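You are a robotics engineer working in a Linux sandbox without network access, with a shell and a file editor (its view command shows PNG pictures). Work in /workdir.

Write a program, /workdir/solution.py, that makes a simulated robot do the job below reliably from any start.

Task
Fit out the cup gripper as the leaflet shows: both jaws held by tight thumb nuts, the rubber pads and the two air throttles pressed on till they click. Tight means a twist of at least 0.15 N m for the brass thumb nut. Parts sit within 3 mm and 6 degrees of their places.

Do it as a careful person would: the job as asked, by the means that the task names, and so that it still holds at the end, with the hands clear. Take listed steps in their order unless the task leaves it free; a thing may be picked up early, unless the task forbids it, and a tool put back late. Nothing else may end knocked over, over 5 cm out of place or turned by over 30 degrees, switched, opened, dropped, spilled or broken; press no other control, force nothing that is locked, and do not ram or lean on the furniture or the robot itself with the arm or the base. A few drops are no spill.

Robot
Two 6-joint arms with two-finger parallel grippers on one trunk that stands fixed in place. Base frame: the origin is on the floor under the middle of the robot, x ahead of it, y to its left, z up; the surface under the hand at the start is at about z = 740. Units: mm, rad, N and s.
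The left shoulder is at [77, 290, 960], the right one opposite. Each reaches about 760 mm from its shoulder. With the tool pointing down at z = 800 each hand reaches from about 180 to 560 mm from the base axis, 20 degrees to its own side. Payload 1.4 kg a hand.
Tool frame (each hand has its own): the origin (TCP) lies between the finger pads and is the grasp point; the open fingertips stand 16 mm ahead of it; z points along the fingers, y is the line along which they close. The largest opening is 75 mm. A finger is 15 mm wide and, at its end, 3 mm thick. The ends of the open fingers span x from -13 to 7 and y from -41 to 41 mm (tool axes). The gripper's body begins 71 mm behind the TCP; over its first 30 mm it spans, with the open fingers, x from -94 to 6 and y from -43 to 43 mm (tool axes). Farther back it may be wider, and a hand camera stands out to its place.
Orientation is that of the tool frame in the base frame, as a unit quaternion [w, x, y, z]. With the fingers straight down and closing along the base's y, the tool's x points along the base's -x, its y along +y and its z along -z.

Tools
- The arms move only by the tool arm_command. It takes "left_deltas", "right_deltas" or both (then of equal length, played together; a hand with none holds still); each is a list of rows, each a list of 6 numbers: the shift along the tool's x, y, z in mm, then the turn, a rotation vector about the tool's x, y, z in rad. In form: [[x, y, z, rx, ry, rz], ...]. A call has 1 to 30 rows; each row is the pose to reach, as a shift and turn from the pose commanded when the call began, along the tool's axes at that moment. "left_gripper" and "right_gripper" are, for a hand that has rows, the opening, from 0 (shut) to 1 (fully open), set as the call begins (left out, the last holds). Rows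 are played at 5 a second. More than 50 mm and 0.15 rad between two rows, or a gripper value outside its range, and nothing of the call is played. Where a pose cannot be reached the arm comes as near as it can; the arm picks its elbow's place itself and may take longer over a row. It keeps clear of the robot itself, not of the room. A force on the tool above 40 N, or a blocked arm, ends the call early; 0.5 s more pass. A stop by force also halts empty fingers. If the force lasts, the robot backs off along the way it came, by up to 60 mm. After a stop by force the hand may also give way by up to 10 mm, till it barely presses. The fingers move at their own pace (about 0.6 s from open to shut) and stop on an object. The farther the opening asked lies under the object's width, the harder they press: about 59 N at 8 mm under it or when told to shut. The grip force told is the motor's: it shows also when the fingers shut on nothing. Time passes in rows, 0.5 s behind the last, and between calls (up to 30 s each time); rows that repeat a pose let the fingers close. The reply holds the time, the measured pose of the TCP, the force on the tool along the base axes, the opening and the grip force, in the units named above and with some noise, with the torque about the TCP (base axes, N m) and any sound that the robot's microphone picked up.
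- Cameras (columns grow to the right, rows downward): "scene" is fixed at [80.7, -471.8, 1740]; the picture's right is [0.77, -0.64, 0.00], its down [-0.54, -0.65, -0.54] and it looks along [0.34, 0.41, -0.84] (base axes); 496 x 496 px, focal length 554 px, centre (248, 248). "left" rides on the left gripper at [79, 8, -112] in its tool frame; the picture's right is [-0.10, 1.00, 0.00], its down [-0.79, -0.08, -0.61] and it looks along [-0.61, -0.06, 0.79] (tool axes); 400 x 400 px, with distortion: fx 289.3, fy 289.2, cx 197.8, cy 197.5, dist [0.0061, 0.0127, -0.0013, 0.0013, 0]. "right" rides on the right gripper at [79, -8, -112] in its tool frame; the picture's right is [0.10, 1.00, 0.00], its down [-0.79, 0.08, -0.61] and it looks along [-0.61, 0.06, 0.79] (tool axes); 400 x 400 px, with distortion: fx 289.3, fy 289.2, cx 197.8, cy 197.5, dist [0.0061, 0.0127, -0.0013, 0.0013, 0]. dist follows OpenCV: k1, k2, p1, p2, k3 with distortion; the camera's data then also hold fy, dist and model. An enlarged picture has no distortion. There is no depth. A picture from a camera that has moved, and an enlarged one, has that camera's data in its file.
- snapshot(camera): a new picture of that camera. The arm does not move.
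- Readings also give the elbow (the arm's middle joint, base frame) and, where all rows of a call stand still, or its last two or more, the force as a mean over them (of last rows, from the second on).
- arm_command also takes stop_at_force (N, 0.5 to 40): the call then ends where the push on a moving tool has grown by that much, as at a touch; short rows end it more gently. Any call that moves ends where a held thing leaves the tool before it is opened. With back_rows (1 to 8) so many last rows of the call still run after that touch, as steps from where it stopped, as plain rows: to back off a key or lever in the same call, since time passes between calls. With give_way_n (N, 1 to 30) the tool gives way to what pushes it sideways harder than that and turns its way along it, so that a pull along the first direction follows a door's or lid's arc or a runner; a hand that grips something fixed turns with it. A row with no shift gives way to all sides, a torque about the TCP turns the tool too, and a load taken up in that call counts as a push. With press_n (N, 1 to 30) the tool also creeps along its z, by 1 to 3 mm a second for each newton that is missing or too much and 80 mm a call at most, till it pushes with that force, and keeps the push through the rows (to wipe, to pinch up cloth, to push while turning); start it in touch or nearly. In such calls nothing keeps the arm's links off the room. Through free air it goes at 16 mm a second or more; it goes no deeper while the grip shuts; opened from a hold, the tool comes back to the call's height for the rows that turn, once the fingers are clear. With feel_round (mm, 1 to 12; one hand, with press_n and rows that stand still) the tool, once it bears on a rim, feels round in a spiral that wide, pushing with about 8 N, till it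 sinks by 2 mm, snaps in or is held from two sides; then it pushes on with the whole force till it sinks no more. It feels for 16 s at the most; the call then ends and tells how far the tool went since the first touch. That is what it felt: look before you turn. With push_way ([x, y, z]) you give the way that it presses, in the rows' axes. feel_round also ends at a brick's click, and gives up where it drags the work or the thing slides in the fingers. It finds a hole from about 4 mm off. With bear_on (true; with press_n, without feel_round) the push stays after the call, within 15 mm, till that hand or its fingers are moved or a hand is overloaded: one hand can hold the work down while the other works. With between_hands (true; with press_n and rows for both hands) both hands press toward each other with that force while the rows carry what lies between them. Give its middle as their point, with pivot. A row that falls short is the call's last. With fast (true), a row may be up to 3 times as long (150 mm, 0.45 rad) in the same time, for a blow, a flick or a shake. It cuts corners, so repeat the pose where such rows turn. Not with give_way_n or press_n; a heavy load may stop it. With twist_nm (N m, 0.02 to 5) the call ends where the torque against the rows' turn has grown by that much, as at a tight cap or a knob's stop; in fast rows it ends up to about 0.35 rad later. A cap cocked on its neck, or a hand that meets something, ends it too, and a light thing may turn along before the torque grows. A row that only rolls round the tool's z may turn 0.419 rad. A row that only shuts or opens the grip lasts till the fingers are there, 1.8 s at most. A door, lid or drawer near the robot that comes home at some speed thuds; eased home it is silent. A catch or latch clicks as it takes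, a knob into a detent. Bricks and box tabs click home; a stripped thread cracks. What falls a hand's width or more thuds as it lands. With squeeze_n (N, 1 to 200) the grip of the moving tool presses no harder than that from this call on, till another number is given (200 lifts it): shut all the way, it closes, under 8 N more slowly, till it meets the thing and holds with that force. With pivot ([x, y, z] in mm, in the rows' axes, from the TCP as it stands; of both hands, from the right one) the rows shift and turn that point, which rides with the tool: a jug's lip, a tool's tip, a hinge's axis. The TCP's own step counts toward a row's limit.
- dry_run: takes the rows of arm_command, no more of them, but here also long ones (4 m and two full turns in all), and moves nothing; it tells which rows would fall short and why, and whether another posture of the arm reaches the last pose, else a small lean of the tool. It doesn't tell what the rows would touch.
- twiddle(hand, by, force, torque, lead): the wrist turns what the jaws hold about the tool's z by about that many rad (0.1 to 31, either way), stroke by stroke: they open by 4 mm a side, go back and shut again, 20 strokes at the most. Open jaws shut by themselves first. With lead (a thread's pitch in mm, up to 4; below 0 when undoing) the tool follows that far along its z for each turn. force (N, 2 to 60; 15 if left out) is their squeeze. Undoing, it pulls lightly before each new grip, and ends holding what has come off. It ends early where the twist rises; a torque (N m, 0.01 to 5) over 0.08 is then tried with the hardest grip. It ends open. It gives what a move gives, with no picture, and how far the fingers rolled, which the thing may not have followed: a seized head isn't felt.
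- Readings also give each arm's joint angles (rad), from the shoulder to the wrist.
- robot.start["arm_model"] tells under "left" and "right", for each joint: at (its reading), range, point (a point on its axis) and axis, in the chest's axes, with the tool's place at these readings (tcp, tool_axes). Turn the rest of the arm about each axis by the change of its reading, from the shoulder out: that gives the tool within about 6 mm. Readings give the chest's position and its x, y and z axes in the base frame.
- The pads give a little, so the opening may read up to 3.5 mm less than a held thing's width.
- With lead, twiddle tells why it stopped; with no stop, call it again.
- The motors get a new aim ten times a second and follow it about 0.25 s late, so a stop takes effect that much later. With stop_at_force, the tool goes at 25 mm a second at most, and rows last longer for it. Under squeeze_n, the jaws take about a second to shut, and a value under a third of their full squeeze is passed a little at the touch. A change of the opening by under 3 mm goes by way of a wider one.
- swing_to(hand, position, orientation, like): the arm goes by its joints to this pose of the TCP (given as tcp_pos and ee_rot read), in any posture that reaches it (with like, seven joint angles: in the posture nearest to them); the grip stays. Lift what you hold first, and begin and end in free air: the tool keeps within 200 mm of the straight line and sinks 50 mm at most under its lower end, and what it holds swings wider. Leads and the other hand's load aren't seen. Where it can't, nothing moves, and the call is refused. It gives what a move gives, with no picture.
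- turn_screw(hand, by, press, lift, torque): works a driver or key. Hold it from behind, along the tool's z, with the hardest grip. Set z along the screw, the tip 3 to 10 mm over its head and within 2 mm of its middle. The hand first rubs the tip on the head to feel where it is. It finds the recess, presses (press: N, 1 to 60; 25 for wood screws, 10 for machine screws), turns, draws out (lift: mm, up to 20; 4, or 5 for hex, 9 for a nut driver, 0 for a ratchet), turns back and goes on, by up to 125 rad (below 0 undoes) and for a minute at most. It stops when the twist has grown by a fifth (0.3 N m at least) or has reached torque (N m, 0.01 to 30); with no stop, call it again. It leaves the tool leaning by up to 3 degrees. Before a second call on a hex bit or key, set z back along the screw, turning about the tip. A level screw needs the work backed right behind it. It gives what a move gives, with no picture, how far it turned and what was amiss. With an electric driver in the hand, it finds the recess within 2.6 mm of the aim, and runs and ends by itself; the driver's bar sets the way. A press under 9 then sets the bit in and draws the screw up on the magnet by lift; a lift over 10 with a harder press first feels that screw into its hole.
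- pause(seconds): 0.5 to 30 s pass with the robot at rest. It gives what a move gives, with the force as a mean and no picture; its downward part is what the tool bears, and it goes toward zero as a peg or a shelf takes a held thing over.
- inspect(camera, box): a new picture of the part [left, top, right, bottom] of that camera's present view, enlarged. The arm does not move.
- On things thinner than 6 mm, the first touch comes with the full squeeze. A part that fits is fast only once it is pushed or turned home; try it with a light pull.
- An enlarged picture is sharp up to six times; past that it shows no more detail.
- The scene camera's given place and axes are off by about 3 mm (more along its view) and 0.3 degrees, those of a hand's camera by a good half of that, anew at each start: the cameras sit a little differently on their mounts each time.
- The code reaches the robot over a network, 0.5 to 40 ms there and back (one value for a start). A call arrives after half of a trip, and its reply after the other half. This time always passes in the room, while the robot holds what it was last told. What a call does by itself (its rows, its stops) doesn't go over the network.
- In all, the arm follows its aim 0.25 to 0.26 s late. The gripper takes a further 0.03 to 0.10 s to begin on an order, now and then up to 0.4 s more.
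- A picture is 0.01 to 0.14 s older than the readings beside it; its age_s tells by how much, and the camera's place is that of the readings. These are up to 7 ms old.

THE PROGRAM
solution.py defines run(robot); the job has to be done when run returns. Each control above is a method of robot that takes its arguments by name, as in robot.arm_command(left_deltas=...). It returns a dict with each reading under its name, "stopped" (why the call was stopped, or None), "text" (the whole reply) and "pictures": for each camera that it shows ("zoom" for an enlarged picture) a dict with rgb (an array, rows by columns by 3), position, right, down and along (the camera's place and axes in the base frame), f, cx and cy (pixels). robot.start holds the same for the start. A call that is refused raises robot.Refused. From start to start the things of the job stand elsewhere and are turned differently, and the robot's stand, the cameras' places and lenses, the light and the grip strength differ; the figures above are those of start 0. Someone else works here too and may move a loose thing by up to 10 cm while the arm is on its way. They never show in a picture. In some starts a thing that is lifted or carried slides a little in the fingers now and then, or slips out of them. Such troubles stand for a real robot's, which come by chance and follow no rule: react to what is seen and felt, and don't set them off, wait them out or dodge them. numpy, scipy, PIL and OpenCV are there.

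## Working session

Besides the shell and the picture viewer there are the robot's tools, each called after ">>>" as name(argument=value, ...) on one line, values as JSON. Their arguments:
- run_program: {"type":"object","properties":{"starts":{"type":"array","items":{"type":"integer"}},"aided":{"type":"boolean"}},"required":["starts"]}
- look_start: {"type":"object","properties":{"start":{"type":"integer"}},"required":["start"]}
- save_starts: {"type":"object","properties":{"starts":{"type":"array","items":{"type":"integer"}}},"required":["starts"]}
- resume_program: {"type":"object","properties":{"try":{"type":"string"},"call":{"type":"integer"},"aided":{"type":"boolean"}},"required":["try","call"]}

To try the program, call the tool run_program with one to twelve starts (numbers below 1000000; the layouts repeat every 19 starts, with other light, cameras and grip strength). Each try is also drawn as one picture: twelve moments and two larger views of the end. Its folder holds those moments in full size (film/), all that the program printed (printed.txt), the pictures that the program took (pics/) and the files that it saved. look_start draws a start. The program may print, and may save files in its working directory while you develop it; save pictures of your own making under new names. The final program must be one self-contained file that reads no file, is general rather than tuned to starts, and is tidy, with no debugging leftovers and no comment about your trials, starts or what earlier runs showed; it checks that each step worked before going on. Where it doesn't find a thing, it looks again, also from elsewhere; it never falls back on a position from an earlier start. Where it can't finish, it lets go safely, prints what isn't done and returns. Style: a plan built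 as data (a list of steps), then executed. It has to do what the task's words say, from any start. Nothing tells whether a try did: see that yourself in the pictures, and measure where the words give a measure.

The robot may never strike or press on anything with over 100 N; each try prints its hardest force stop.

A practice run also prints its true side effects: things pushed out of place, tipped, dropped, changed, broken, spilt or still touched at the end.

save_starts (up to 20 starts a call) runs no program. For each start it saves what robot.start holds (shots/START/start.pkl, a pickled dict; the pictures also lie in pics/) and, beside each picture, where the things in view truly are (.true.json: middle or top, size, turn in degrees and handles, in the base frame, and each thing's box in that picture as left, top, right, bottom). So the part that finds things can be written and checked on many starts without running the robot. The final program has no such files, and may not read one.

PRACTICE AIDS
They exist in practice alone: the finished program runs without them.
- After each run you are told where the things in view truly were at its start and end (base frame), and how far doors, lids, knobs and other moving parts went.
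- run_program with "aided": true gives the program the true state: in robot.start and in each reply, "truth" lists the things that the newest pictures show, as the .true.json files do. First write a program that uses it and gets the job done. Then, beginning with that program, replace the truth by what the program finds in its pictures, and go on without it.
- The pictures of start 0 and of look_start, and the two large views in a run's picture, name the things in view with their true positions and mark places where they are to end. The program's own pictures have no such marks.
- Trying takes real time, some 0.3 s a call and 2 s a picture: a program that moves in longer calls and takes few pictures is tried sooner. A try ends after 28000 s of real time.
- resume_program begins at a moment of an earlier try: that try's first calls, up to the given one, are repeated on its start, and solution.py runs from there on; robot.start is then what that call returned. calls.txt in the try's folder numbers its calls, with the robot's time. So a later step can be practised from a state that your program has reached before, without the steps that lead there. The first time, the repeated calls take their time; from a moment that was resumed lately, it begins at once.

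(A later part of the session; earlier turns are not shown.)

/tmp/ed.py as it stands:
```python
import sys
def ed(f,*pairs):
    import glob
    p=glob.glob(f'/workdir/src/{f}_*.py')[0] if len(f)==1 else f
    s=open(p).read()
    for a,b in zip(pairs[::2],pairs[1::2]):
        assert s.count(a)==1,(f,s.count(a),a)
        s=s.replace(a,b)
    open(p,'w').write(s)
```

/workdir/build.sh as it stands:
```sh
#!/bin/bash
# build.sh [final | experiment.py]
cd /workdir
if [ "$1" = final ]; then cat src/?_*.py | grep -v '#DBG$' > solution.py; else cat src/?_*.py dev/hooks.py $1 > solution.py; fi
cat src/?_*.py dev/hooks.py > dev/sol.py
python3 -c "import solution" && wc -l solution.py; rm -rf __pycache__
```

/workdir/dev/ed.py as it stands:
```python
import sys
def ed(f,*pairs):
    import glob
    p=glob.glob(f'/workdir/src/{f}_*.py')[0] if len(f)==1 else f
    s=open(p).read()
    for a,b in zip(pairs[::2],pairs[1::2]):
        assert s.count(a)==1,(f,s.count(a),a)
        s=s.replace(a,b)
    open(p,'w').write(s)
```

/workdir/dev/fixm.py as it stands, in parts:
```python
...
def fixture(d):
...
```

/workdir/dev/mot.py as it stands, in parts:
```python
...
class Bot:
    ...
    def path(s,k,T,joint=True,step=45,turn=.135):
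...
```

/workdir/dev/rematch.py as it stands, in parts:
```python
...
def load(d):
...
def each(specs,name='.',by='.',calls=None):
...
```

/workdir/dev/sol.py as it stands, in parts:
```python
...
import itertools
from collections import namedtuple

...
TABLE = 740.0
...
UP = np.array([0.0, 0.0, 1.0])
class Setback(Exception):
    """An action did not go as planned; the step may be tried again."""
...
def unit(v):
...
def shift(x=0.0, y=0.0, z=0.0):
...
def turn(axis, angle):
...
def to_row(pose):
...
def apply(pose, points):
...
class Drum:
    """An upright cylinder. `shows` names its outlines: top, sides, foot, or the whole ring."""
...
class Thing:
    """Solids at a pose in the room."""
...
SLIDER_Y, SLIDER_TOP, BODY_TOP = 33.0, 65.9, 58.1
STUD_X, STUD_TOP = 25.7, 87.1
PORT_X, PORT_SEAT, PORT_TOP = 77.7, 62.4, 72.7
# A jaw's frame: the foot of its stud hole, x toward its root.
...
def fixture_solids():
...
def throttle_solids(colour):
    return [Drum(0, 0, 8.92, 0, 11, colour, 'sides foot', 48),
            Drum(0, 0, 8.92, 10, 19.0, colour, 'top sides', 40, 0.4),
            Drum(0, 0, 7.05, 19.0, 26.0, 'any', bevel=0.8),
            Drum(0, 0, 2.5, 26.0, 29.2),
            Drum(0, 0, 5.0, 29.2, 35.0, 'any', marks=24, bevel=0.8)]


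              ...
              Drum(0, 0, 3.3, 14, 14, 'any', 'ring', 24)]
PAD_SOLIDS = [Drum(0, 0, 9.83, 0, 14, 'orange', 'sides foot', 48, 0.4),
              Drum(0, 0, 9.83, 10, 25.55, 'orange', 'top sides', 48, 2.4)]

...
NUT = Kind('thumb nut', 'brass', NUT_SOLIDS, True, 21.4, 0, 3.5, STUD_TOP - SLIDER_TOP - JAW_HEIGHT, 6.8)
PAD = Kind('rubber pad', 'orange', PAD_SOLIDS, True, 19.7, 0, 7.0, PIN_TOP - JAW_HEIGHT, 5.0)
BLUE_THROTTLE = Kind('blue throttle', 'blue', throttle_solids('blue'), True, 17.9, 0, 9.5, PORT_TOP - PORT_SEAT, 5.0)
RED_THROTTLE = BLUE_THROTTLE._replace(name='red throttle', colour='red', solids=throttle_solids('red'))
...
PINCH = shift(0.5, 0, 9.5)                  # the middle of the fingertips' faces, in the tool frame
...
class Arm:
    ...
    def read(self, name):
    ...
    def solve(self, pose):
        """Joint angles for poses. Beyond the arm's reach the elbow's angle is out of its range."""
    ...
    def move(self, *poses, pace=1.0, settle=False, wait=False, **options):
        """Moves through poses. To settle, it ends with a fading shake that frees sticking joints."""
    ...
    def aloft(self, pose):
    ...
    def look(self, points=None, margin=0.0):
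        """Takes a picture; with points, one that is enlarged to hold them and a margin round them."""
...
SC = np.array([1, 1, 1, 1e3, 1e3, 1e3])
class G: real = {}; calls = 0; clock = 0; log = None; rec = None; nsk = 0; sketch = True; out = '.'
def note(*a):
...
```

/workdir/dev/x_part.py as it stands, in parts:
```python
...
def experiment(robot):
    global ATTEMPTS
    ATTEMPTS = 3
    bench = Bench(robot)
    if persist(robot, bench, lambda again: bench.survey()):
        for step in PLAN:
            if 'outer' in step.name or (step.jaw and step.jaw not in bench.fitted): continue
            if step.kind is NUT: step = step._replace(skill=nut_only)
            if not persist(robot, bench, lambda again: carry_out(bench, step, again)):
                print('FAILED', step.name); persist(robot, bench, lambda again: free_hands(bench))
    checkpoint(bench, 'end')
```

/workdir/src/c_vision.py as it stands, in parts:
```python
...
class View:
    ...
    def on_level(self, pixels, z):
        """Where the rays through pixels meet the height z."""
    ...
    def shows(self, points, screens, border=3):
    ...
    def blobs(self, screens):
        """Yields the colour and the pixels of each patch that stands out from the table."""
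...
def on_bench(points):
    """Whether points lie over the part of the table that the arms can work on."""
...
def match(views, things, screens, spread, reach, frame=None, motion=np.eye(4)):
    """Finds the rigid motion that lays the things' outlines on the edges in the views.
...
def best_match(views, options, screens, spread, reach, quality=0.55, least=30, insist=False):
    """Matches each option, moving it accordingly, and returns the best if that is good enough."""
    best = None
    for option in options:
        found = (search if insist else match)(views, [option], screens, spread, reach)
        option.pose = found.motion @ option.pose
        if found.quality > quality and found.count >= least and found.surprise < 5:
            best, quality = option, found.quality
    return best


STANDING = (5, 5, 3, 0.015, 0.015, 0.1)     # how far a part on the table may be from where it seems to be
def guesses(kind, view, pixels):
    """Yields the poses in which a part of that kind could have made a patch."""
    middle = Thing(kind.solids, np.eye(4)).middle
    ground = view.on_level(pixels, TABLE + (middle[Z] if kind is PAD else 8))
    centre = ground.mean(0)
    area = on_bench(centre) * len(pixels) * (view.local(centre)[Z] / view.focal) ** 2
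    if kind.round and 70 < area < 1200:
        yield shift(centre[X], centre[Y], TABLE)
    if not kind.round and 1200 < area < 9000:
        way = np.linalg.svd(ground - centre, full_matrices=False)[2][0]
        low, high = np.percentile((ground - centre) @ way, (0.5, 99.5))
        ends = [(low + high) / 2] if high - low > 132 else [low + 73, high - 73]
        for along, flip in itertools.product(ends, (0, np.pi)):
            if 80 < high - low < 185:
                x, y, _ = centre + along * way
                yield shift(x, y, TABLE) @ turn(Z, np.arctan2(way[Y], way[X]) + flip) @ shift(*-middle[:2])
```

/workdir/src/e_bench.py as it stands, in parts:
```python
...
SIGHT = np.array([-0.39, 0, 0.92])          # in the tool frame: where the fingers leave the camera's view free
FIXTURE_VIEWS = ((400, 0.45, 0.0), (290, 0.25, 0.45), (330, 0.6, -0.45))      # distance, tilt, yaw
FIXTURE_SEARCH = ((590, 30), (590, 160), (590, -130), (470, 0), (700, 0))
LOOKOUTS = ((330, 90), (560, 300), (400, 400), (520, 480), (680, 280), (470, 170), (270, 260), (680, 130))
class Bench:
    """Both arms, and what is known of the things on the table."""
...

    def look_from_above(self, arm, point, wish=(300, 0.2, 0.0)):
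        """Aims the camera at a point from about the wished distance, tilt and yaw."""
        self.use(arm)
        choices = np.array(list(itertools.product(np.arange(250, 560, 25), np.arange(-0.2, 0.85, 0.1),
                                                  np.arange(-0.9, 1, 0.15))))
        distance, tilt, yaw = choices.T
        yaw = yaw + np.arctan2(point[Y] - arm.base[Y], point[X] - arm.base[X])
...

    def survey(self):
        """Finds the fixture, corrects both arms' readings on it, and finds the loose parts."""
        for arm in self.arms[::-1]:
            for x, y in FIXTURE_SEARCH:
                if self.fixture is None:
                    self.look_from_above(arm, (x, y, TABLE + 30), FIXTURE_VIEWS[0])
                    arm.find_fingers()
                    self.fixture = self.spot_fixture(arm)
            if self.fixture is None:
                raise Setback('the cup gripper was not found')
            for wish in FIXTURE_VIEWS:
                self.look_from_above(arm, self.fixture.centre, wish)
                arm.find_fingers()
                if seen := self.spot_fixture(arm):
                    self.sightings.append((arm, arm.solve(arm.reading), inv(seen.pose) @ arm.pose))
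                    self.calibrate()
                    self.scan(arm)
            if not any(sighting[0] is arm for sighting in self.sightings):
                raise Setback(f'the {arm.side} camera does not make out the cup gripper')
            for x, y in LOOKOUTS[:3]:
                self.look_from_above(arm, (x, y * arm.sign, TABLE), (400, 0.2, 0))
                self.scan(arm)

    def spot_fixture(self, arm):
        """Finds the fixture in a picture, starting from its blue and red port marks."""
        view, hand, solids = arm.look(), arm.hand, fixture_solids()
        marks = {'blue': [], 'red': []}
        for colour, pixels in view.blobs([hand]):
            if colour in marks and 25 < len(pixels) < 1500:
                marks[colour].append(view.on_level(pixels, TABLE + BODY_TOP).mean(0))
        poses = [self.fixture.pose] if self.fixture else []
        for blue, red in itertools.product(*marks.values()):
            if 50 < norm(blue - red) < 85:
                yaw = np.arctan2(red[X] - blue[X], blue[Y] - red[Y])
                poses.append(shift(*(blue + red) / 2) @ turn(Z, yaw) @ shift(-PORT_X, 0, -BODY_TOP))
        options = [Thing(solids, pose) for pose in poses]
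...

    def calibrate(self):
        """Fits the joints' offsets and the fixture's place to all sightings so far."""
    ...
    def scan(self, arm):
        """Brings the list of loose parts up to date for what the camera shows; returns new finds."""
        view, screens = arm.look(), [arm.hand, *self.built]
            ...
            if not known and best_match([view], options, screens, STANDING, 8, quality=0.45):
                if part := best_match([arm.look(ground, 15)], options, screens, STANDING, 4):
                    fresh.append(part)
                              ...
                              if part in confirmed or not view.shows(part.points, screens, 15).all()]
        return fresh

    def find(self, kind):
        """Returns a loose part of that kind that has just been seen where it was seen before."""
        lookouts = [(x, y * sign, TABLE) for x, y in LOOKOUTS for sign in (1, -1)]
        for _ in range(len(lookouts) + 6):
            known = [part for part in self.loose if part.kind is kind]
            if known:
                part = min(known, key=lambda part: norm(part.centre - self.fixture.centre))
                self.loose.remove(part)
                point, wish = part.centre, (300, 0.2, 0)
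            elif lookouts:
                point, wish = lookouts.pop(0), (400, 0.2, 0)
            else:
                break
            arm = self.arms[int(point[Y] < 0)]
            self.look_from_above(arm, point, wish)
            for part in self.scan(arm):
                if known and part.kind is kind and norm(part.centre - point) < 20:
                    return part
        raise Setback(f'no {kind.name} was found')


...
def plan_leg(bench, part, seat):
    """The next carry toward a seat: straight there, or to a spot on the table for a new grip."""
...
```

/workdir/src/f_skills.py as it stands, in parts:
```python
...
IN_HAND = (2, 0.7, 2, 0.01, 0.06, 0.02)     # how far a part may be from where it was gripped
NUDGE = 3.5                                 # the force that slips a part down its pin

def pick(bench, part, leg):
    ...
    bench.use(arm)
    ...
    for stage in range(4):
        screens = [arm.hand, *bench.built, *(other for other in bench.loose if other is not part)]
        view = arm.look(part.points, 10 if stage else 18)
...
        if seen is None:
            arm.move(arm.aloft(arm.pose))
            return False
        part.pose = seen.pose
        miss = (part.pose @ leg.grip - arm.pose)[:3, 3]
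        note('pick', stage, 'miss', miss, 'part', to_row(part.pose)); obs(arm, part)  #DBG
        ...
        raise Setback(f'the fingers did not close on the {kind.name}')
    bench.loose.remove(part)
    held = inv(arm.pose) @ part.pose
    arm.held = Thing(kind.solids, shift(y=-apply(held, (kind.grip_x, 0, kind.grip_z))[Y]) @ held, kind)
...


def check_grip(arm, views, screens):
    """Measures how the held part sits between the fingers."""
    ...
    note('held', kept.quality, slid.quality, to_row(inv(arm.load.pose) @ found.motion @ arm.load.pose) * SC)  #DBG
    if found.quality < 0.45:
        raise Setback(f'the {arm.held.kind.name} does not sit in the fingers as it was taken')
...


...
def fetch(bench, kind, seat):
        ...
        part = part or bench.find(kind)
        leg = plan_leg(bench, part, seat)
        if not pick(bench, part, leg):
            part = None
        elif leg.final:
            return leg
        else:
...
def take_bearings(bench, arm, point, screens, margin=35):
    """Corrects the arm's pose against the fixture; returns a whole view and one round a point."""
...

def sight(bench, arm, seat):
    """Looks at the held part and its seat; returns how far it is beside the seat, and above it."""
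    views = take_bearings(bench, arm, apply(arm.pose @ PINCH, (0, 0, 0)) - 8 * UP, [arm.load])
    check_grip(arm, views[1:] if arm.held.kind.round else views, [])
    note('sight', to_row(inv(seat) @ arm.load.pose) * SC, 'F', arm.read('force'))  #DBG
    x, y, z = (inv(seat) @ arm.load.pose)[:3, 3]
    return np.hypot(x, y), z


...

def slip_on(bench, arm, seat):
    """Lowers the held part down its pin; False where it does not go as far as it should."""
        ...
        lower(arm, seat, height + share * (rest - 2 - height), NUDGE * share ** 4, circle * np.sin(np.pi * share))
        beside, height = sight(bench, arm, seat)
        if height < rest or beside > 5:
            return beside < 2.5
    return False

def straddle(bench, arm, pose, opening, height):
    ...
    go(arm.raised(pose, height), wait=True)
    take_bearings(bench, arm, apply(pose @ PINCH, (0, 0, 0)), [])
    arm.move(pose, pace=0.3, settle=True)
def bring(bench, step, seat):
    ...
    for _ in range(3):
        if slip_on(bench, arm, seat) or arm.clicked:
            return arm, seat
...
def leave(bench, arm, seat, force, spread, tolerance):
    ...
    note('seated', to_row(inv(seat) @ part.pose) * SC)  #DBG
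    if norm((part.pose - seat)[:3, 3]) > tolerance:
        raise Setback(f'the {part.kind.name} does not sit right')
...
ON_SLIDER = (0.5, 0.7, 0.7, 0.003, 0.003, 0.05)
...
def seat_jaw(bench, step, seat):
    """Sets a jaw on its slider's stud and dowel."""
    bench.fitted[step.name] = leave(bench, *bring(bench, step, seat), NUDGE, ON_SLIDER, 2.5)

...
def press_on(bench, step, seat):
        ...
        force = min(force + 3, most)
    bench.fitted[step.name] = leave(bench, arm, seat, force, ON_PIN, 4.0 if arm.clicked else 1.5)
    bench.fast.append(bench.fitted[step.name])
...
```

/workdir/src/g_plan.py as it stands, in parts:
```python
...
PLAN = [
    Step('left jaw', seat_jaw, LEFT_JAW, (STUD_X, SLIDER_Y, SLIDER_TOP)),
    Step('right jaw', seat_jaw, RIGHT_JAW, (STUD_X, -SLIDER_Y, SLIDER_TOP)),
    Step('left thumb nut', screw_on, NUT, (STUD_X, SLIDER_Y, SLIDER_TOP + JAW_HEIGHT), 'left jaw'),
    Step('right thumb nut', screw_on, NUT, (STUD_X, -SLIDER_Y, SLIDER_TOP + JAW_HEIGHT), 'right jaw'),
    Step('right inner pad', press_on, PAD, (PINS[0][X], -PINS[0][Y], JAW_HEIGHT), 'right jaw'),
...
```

```bash
cd /workdir/dev && python3 - <<'E'
from ed import ed
ed('b','''[Drum(0, 0, 8.92, 0, 11, colour, 'sides foot', 48),
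            Drum(0, 0, 8.92, 10, 19.0, colour, 'top sides', 40, 0.4),
            Drum(0, 0, 7.05, 19.0, 26.0, 'any', bevel=0.8),
            Drum(0, 0, 2.5, 26.0, 29.2),
            Drum(0, 0, 5.0, 29.2, 35.0, 'any', marks=24, bevel=0.8)]''','''[Drum(0, 0, 8.8, 0, 11, colour, 'sides foot', 48),
            Drum(0, 0, 8.8, 10, 19.15, colour, 'top sides', 40, 0.4),
            Drum(0, 0, 7.0, 19.15, 26.05, 'any', bevel=0.8),
            Drum(0, 0, 2.5, 26.05, 29.8),
            Drum(0, 0, 5.0, 29.8, 35.1, 'any', marks=24, bevel=0.8)]''','77.7, 62.4, 72.7','77.7, 62.0, 72.7',
"9.83, 0, 14","9.89, 0, 14","9.83, 10, 25.55","9.89, 10, 25.7","True, 19.7,","True, 19.8,","True, 17.9,","True, 17.6,")
ed('c','''            best, quality = option, found.quality
    return best''','''            best, quality = option, found.quality
        if insist and quality > 0.82:
            break
    return best''',
'''        ends = [(low + high) / 2] if high - low > 132 else [low + 73, high - 73]
''','''        ends = [(low + high) / 2] if high - low > 132 else [low + 73, high - 73]
        yaw = np.arctan2(way[Y], way[X]) + 0.1 * np.sign(middle[Y])       # the arc skews the patch's long axis
''','turn(Z, np.arctan2(way[Y], way[X]) + flip)','turn(Z, yaw + flip)')
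ed('e','''    def survey(self):
        """Finds the fixture, corrects both arms' readings on it, and finds the loose parts."""
        for arm in self.arms[::-1]:
            for x, y in FIXTURE_SEARCH:
                if self.fixture is None:
                    self.look_from_above(arm, (x, y, TABLE + 30), FIXTURE_VIEWS[0])
                    arm.find_fingers()
                    self.fixture = self.spot_fixture(arm)
            if self.fixture is None:
                raise Setback('the cup gripper was not found')
            for wish in FIXTURE_VIEWS:
                self.look_from_above(arm, self.fixture.centre, wish)
                arm.find_fingers()
                if seen := self.spot_fixture(arm):
                    self.sightings.append((arm, arm.solve(arm.reading), inv(seen.pose) @ arm.pose))
                    self.calibrate()
                    self.scan(arm)
            if not any(sighting[0] is arm for sighting in self.sightings):
                raise Setback(f'the {arm.side} camera does not make out the cup gripper')
            for x, y in LOOKOUTS[:3]:
                self.look_from_above(arm, (x, y * arm.sign, TABLE), (400, 0.2, 0))
                self.scan(arm)

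    def spot_fixture(self, arm):
        """Finds the fixture in a picture, starting from its blue and red port marks."""
        view, hand, solids = arm.look(), arm.hand, fixture_solids()
        marks = {'blue': [], 'red': []}
        for colour, pixels in view.blobs([hand]):
            if colour in marks and 25 < len(pixels) < 1500:
                marks[colour].append(view.on_level(pixels, TABLE + BODY_TOP).mean(0))
        poses = [self.fixture.pose] if self.fixture else []
        for blue, red in itertools.product(*marks.values()):
            if 50 < norm(blue - red) < 85:
                yaw = np.arctan2(red[X] - blue[X], blue[Y] - red[Y])
                poses.append(shift(*(blue + red) / 2) @ turn(Z, yaw) @ shift(-PORT_X, 0, -BODY_TOP))
        options = [Thing(solids, pose) for pose in poses]
        return best_match([view], options, [hand], (20, 20, 20, 0.06, 0.06, 0.1), 16, 0.78, 100, True)
''','''    def look_over(self, point, distance=300):
        """Aims the nearer arm's camera at a point of the table; returns that arm."""
        arm = self.arms[int(point[Y] < 0)]
        self.look_from_above(arm, (*point[:2], TABLE), (distance, 0.2, 0))
        return arm

    def survey(self, kinds):
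        """Finds the fixture, corrects both arms' readings on it, and finds a part of each kind listed."""
        for (x, y), arm in itertools.product(FIXTURE_SEARCH, self.arms[::-1]):
            if self.fixture is None:
                self.look_from_above(arm, (x, y, TABLE + 30), FIXTURE_VIEWS[0])
                self.fixture = self.spot_fixture(arm)
        if self.fixture is None:
            raise Setback('the cup gripper was not found')
        for arm in self.arms[::-1]:
            wishes = list(FIXTURE_VIEWS)
            while sum(sighting[0] is arm for sighting in self.sightings) < 3:
                if not wishes:
                    raise Setback(f'the {arm.side} camera does not make out the cup gripper')
                self.look_from_above(arm, self.fixture.centre, wishes.pop(0))
                if seen := self.spot_fixture(arm):
                    self.sightings.append((arm, arm.solve(arm.reading), inv(seen.pose) @ arm.pose))
                    self.calibrate()
            self.scan(arm)
            for x, y in LOOKOUTS[:3]:
                self.scan(self.look_over((x, y * arm.sign), 400))
        for (x, y), sign in itertools.product(LOOKOUTS[3:], (1, -1)):
            if Counter(kind.name for kind in kinds) - Counter(part.kind.name for part in self.loose):
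                self.scan(self.look_over((x, y * sign), 400))

    def spot_fixture(self, arm):
        """Finds the fixture in a picture, starting from what may be its blue or its red port mark."""
        arm.find_fingers()
        view, hand, solids = arm.look(), arm.hand, fixture_solids()
        marks = [(view.on_level(pixels, TABLE + BODY_TOP).mean(0), SLIDER_Y if colour == 'blue' else -SLIDER_Y)
                 for colour, pixels in view.blobs([hand]) if colour in ('red', 'blue') and 55 < len(pixels) < 900]
        poses = [self.fixture.pose] if self.fixture else []
        poses += [shift(*mark) @ turn(Z, yaw) @ shift(-PORT_X, -y, -BODY_TOP)
                  for yaw in (0, 0.4, -0.4) for mark, y in marks if on_bench(mark)]
        options = [Thing(solids, pose) for pose in poses]
        return best_match([view], options, [hand], (20, 20, 20, 0.06, 0.06, 0.15), 16, 0.78, 200, insist=True)
''','wish=(300, 0.2, 0.0)):','wish):',
'''what the camera shows; returns new finds."""''','''what the camera shows."""''',
'''options, screens, STANDING, 4):''','''options, screens, STANDING, 5, 0.6, insist=True):''',
'''.all()]
        return fresh

    def find(self, kind):
        """Returns a loose part of that kind that has just been seen where it was seen before."""
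        lookouts = [(x, y * sign, TABLE) for x, y in LOOKOUTS for sign in (1, -1)]
        for _ in range(len(lookouts) + 6):
            known = [part for part in self.loose if part.kind is kind]
            if known:
                part = min(known, key=lambda part: norm(part.centre - self.fixture.centre))
                self.loose.remove(part)
                point, wish = part.centre, (300, 0.2, 0)
            elif lookouts:
                point, wish = lookouts.pop(0), (400, 0.2, 0)
            else:
                break
            arm = self.arms[int(point[Y] < 0)]
            self.look_from_above(arm, point, wish)
            for part in self.scan(arm):
                if known and part.kind is kind and norm(part.centre - point) < 20:
                    return part
        raise''','''.all()]

    def locate(self, arm, part, margin, quality):
        """Measures a loose part anew; False if it is no longer there."""
        screens = [arm.hand, *self.built, *(other for other in self.loose if other is not part)]
        seen = best_match([arm.look(part.points, margin)], [Thing(part.solids, part.pose)], screens,
                          STANDING, 7, quality, insist=True)
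        part.pose = (seen or part).pose
        return seen is not None

    def find(self, kind):
        """Returns a loose part of that kind that has just been seen where it was seen before."""
        lookouts = [(x, y * sign) for x, y in LOOKOUTS for sign in (1, -1)]
        for _ in range(len(lookouts) + 6):
            known = [part for part in self.loose if part.kind is kind]
            if known:
                part = min(known, key=lambda part: norm(part.centre - self.fixture.centre))
                arm = self.look_over(part.centre)
                if not self.locate(arm, part, 20, 0.6):
                    self.loose.remove(part)
                self.scan(arm)
                if part in self.loose:
                    return part
            elif lookouts:
                self.scan(self.look_over(lookouts.pop(0), 400))
        raise''',
'''FIXTURE_VIEWS = ((400, 0.45, 0.0), (290, 0.25, 0.45), (330, 0.6, -0.45))      # distance, tilt, yaw''',
'''FIXTURE_VIEWS = ((400, 0.45, 0.0), (290, 0.25, 0.45), (330, 0.6, -0.45),      # distance, tilt, yaw
                 (340, 0.3, 0.0), (370, 0.55, 0.4), (300, 0.3, -0.3))''')
ed('a','import namedtuple','import Counter, namedtuple')
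ed('g','bench.survey()','bench.survey([step.kind for step in PLAN])')
ed('x_part.py','bench.survey()','bench.survey([step.kind for step in PLAN])')
ed('f','''        screens = [arm.hand, *bench.built, *(other for other in bench.loose if other is not part)]
        view = arm.look(part.points, 10 if stage else 18)
        seen = best_match([view], [Thing(kind.solids, part.pose)], screens, STANDING, 7, 0.45, insist=True)
        if seen is None:
            arm.move(arm.aloft(arm.pose))
            return False
        part.pose = seen.pose
''','''        if not bench.locate(arm, part, 10 if stage else 18, 0.45):
            arm.move(arm.aloft(arm.pose))
            return False
''','if found.quality < 0.45:','if found.quality < 0.33:',
'''        leg = plan_leg(bench, part, seat)
''','''        leg = plan_leg(bench, part, seat)
        if not leg.final:
            bench.scan(bench.look_over(apply(leg.end, part.middle), 400))
            leg = plan_leg(bench, part, seat)
''','''    bench.loose.remove(part)
''','''    bench.loose = [other for other in bench.loose if other is not part]
''',
'''def sight(bench, arm, seat):
    """Looks at the held part and its seat; returns how far it is beside the seat, and above it."""
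    views = take_bearings(bench, arm, apply(arm.pose @ PINCH, (0, 0, 0)) - 8 * UP, [arm.load])
    check_grip(arm, views[1:] if arm.held.kind.round else views, [])
    note('sight', to_row(inv(seat) @ arm.load.pose) * SC, 'F', arm.read('force'))  #DBG
    x, y, z = (inv(seat) @ arm.load.pose)[:3, 3]
    return np.hypot(x, y), z
''','''def off_seat(arm, part, seat, doubt):
    """How far a part is beside its seat and above it, if its distance from the camera is that doubtful."""
    offset, ray = (part.pose - seat)[:3, 3], unit(part.centre - (arm.pose @ arm.mount)[:3, 3])
    offset -= ray * np.clip(offset[:2] @ ray[:2] / (ray[:2] @ ray[:2]), -doubt, doubt)
    return norm(offset[:2]), offset[Z]


def sight(bench, arm, seat, doubt=0.0):
    """Looks at the held part and its seat; returns how far it is beside the seat, and above it."""
    views = take_bearings(bench, arm, (arm.pose @ PINCH)[:3, 3] - 8 * UP, [arm.load])
    check_grip(arm, views[1:] if arm.held.kind.round else views, bench.fitted.values())
    note('sight', to_row(inv(seat) @ arm.load.pose) * SC, 'F', arm.read('force'))  #DBG
    return off_seat(arm, arm.load, seat, doubt)
''','''        beside, height = sight(bench, arm, seat)
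        if height < rest or beside > 5:
            return beside < 2.5
''','''        if arm.clicked:
            return True
        beside, height = sight(bench, arm, seat, DOUBT)
        if height < rest or beside > 4:
            return beside < 1.8
''','slip_on(bench, arm, seat) or arm.clicked:','slip_on(bench, arm, seat):',
'''NUDGE = 3.5 ''','''DOUBT = 2.2                                 # how well a part's size in a picture tells its distance
NUDGE = 3.5 ''',
'if norm((part.pose - seat)[:3, 3]) > tolerance:','if norm(off_seat(arm, part, seat, DOUBT)) > tolerance:',
'NUDGE, ON_SLIDER, 2.5)','NUDGE, ON_SLIDER, 2.0)','4.0 if arm.clicked else 1.5','3.0 if arm.clicked else 1.2',
'take_bearings(bench, arm, apply(pose @ PINCH, (0, 0, 0)), [])','take_bearings(bench, arm, (pose @ PINCH)[:3, 3], [])')
E
cd ..; ./build.sh; cat > /tmp/p7.py <<'E'
import sys,glob,time; sys.path.insert(0,'/workdir/dev')
from rematch import *
G.sketch=False; G.log=open('/dev/null','w')
class A:
    def find_fingers(s): pass
done=set(); last=None
for d,m,V,T,S in each('20:*,21:*','fixture','spot_fixture'):
    c=m['views'][0][0]
    if (d,c) in done: continue
    done.add((d,c)); a=A(); a.look=lambda:V[0]; a.hand=S[0]; b=Bench.__new__(Bench); b.fixture=None
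    t=time.time(); r=b.spot_fixture(a)
    if d!=last: print('\n',d,end=' '); last=d
    print(c,'-' if r is None else '%.2f'%match(V,[r],S,(1,1,1,.01,.01,.01),1).quality,'%.0fs'%(time.time()-t),end=' | ')
E
python3 /tmp/p7.py
```

```text
1516 solution.py

 020_start1 8 0.93 1s | 10 0.96 0s | 17 0.90 0s | 22 0.92 0s | 42 0.98 0s | 47 0.93 1s | 51 0.92 0s | 
 020_start2 8 0.99 0s | 10 0.97 0s | 18 0.89 0s | 21 0.90 0s | 42 0.89 0s | 44 0.94 0s | 49 0.89 0s | 
 020_start3 8 0.84 1s | 10 0.89 0s | 15 0.90 0s | 19 - 7s | 36 0.93 0s | 41 0.94 0s | 44 0.90 0s | 
 020_start4 8 0.92 0s | 10 0.89 0s | 21 0.85 0s | 26 0.91 0s | 45 0.96 1s | 55 0.90 0s | 59 0.88 0s | 
 021_start10 8 0.95 0s | 10 0.97 0s | 16 0.88 0s | 20 0.90 0s | 38 0.87 1s | 44 0.94 0s | 48 0.86 1s | 
 021_start11 8 0.95 0s | 10 0.97 1s | 19 0.91 0s | 24 0.92 1s | 44 0.86 0s | 51 0.91 1s | 57 0.84 0s | 
 021_start12 8 0.89 1s | 10 0.92 0s | 18 0.85 0s | 21 0.88 0s | 40 0.95 1s | 43 0.96 1s | 46 0.87 0s | 
 021_start13 8 0.96 0s | 10 0.96 0s | 17 0.93 0s | 22 0.93 1s | 50 0.95 0s | 54 0.93 1s | 59 0.91 0s | 
 021_start14 8 0.95 0s | 10 0.95 0s | 19 0.90 0s | 23 0.91 2s | 40 0.91 1s | 47 0.94 0s | 50 0.88 1s | 
 021_start15 8 0.96 0s | 10 0.97 0s | 18 0.93 0s | 24 0.89 0s | 40 0.97 1s | 45 0.93 0s | 48 0.88 0s | 
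 021_start16 8 0.91 0s | 10 0.89 0s | 18 0.88 0s | 22 0.87 3s | 42 0.98 0s | 45 0.93 1s | 50 0.89 1s | 
 021_start5 8 0.89 1s | 10 0.89 1s | 18 0.89 0s | 23 0.90 1s | 41 0.95 0s | 45 0.95 1s | 48 0.89 1s | 
 021_start6 8 0.97 1s | 10 0.93 0s | 12 0.88 1s | 14 0.93 1s | 16 0.93 1s | 22 0.96 1s | 24 0.93 0s | 26 0.89 1s | 28 0.91 1s | 30 0.92 1s | 36 0.94 1s | 38 0.93 0s | 40 0.87 1s | 42 0.96 1s | 52 0.93 0s | 59 0.89 1s | 79 0.95 0s | 85 0.95 0s | 90 0.92 0s | 
 021_start7 8 0.95 0s | 10 0.95 1s | 18 0.89 0s | 24 0.93 1s | 46 0.92 1s | 52 0.90 1s | 58 0.84 1s | 
 021_start8 8 0.95 0s | 10 0.95 0s | 17 0.85 0s | 21 0.93 2s | 38 0.97 0s | 41 0.96 0s | 44 0.92 0s | 
 021_start9 8 0.95 0s | 10 0.92 1s | 21 0.86 0s | 24 0.88 6s | 43 0.92 0s | 50 0.93 1s | 54 0.86 0s | 
```

```bash
cd /workdir && ls -la . src dev runs | head -120 && wc -l src/*.py && cat build.sh
```

```text
.:
total 112
drwxr-xr-x  8 agent agent  4096 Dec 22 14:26 .
drwxr-xr-x 22 root  root   4096 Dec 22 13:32 ..
-rwxr-xr-x  1 agent agent   298 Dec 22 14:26 build.sh
drwxr-xr-x  2 agent agent  4096 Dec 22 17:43 dev
drwxr-xr-x  2 agent agent  4096 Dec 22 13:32 pics
drwxr-xr-x 58 agent agent  4096 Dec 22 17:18 runs
drwxr-xr-x 22 agent agent  4096 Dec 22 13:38 shots
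-rw-r--r--  1 agent agent 77352 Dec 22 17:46 solution.py
drwxr-xr-x  2 agent agent  4096 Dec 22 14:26 src
drwxr-xr-x  3 agent agent  4096 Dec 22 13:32 start0

dev:
total 164
drwxr-xr-x 2 agent agent  4096 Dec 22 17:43 .
drwxr-xr-x 8 agent agent  4096 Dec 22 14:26 ..
-rw-r--r-- 1 agent agent  1635 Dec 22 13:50 bundle.py
-rw-r--r-- 1 agent agent   271 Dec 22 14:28 ed.py
-rw-r--r-- 1 agent agent  2610 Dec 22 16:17 fake.py
-rw-r--r-- 1 agent agent  3873 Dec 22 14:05 fixm.py
-rw-r--r-- 1 agent agent  2714 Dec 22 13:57 fixposes.pkl
-rw-r--r-- 1 agent agent  4711 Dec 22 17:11 hooks.py
-rw-r--r-- 1 agent agent  3375 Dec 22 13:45 kin.py
-rw-r--r-- 1 agent agent   621 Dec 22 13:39 mont.py
-rw-r--r-- 1 agent agent  2025 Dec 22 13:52 mot.py
-rwxr-xr-x 1 agent agent   259 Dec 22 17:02 n.sh
-rw-r--r-- 1 agent agent  1815 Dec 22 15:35 rematch.py
-rw-r--r-- 1 agent agent  1064 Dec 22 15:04 replay.py
-rwxr-xr-x 1 agent agent  1015 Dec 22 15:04 sk.py
-rw-r--r-- 1 agent agent 77352 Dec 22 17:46 sol.py
-rwxr-xr-x 1 agent agent   436 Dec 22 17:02 sum.sh
-rw-r--r-- 1 agent agent   610 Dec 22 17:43 th.py
-rw-r--r-- 1 agent agent  1671 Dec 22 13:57 util.py
-rw-r--r-- 1 agent agent  7528 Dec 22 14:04 vis.py
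-rw-r--r-- 1 agent agent   758 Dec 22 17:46 x_part.py

runs:
total 232
drwxr-xr-x 58 agent agent 4096 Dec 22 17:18 .
drwxr-xr-x  8 agent agent 4096 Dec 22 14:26 ..
drwxr-xr-x  3 agent agent 4096 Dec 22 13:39 002_start1
drwxr-xr-x  4 agent agent 4096 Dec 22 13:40 003_start1
drwxr-xr-x  4 agent agent 4096 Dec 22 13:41 004_start18
drwxr-xr-x  4 agent agent 4096 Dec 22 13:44 005_start0
drwxr-xr-x  4 agent agent 4096 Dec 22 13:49 006_start1
drwxr-xr-x  4 agent agent 4096 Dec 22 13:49 006_start20
drwxr-xr-x  4 agent agent 4096 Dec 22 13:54 007_start0
drwxr-xr-x  4 agent agent 4096 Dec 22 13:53 007_start1
drwxr-xr-x  4 agent agent 4096 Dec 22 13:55 007_start10
drwxr-xr-x  4 agent agent 4096 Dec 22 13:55 007_start11
drwxr-xr-x  4 agent agent 4096 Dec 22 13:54 007_start2
drwxr-xr-x  4 agent agent 4096 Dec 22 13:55 007_start3
drwxr-xr-x  4 agent agent 4096 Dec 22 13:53 007_start4
drwxr-xr-x  4 agent agent 4096 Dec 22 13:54 007_start5
drwxr-xr-x  4 agent agent 4096 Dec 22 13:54 007_start6
drwxr-xr-x  4 agent agent 4096 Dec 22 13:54 007_start7
drwxr-xr-x  4 agent agent 4096 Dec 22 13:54 007_start8
drwxr-xr-x  4 agent agent 4096 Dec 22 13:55 007_start9
drwxr-xr-x  4 agent agent 4096 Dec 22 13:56 008_start12
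drwxr-xr-x  4 agent agent 4096 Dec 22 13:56 008_start13
drwxr-xr-x  4 agent agent 4096 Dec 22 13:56 008_start14
drwxr-xr-x  4 agent agent 4096 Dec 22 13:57 008_start15
drwxr-xr-x  4 agent agent 4096 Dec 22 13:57 008_start16
drwxr-xr-x  4 agent agent 4096 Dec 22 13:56 008_start17
drwxr-xr-x  4 agent agent 4096 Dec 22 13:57 008_start18
drwxr-xr-x  4 agent agent 4096 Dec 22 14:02 009_start19
drwxr-xr-x  4 agent agent 4096 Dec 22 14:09 010_start5
drwxr-xr-x  4 agent agent 4096 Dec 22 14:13 011_start5
drwxr-xr-x  4 agent agent 4096 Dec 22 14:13 011_start8
drwxr-xr-x  6 agent agent 4096 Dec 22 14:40 012_start0
drwxr-xr-x  6 agent agent 4096 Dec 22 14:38 012_start1
drwxr-xr-x  5 agent agent 4096 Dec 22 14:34 012_start3
drwxr-xr-x  6 agent agent 4096 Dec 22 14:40 012_start9
drwxr-xr-x  6 agent agent 4096 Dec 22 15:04 013_start0
drwxr-xr-x  6 agent agent 4096 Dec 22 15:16 014_start0
drwxr-xr-x  5 agent agent 4096 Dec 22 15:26 015_start0
drwxr-xr-x  5 agent agent 4096 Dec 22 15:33 016_start0
drwxr-xr-x  5 agent agent 4096 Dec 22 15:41 017_start0
drwxr-xr-x  6 agent agent 4096 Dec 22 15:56 018_start0
drwxr-xr-x  6 agent agent 4096 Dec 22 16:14 019_start0
drwxr-xr-x  6 agent agent 4096 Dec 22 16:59 020_start1
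drwxr-xr-x  6 agent agent 4096 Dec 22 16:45 020_start2
drwxr-xr-x  6 agent agent 4096 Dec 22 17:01 020_start3
drwxr-xr-x  6 agent agent 4096 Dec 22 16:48 020_start4
drwxr-xr-x  6 agent agent 4096 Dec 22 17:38 021_start10
drwxr-xr-x  6 agent agent 4096 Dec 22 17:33 021_start11
drwxr-xr-x  6 agent agent 4096 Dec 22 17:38 021_start12
drwxr-xr-x  6 agent agent 4096 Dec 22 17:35 021_start13
drwxr-xr-x  6 agent agent 4096 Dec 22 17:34 021_start14
drwxr-xr-x  6 agent agent 4096 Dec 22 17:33 021_start15
drwxr-xr-x  6 agent agent 4096 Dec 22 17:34 021_start16
drwxr-xr-x  6 agent agent 4096 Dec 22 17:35 021_start5
drwxr-xr-x  6 agent agent 4096 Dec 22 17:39 021_start6
drwxr-xr-x  6 agent agent 4096 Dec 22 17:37 021_start7
drwxr-xr-x  6 agent agent 4096 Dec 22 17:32 021_start8
drwxr-xr-x  6 agent agent 4096 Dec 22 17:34 021_start9

src:
total 92
drwxr-xr-x 2 agent agent  4096 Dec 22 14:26 .
drwxr-xr-x 8 agent agent  4096 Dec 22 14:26 ..
-rw-r--r-- 1 agent agent  9904 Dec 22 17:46 a_geometry.py
-rw-r--r-- 1 agent agent  5680 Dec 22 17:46 b_models.py
-rw-r--r-- 1 agent agent 11021 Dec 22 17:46 c_vision.py
-rw-r--r-- 1 agent agent 12004 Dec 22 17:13 d_arm.py
-rw-r--r-- 1 agent agent 14170 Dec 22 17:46 e_bench.py
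-rw-r--r-- 1 agent agent 17373 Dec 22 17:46 f_skills.py
-rw-r--r-- 1 agent agent  2489 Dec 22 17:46 g_plan.py
  230 src/a_geometry.py
  103 src/b_models.py
  205 src/c_vision.py
  233 src/d_arm.py
  257 src/e_bench.py
  371 src/f_skills.py
   51 src/g_plan.py
 1450 total
#!/bin/bash
# build.sh [final | experiment.py]
cd /workdir
if [ "$1" = final ]; then cat src/?_*.py | grep -v '#DBG$' > solution.py; else cat src/?_*.py dev/hooks.py $1 > solution.py; fi
cat src/?_*.py dev/hooks.py > dev/sol.py
python3 -c "import solution" && wc -l solution.py; rm -rf __pycache__
```

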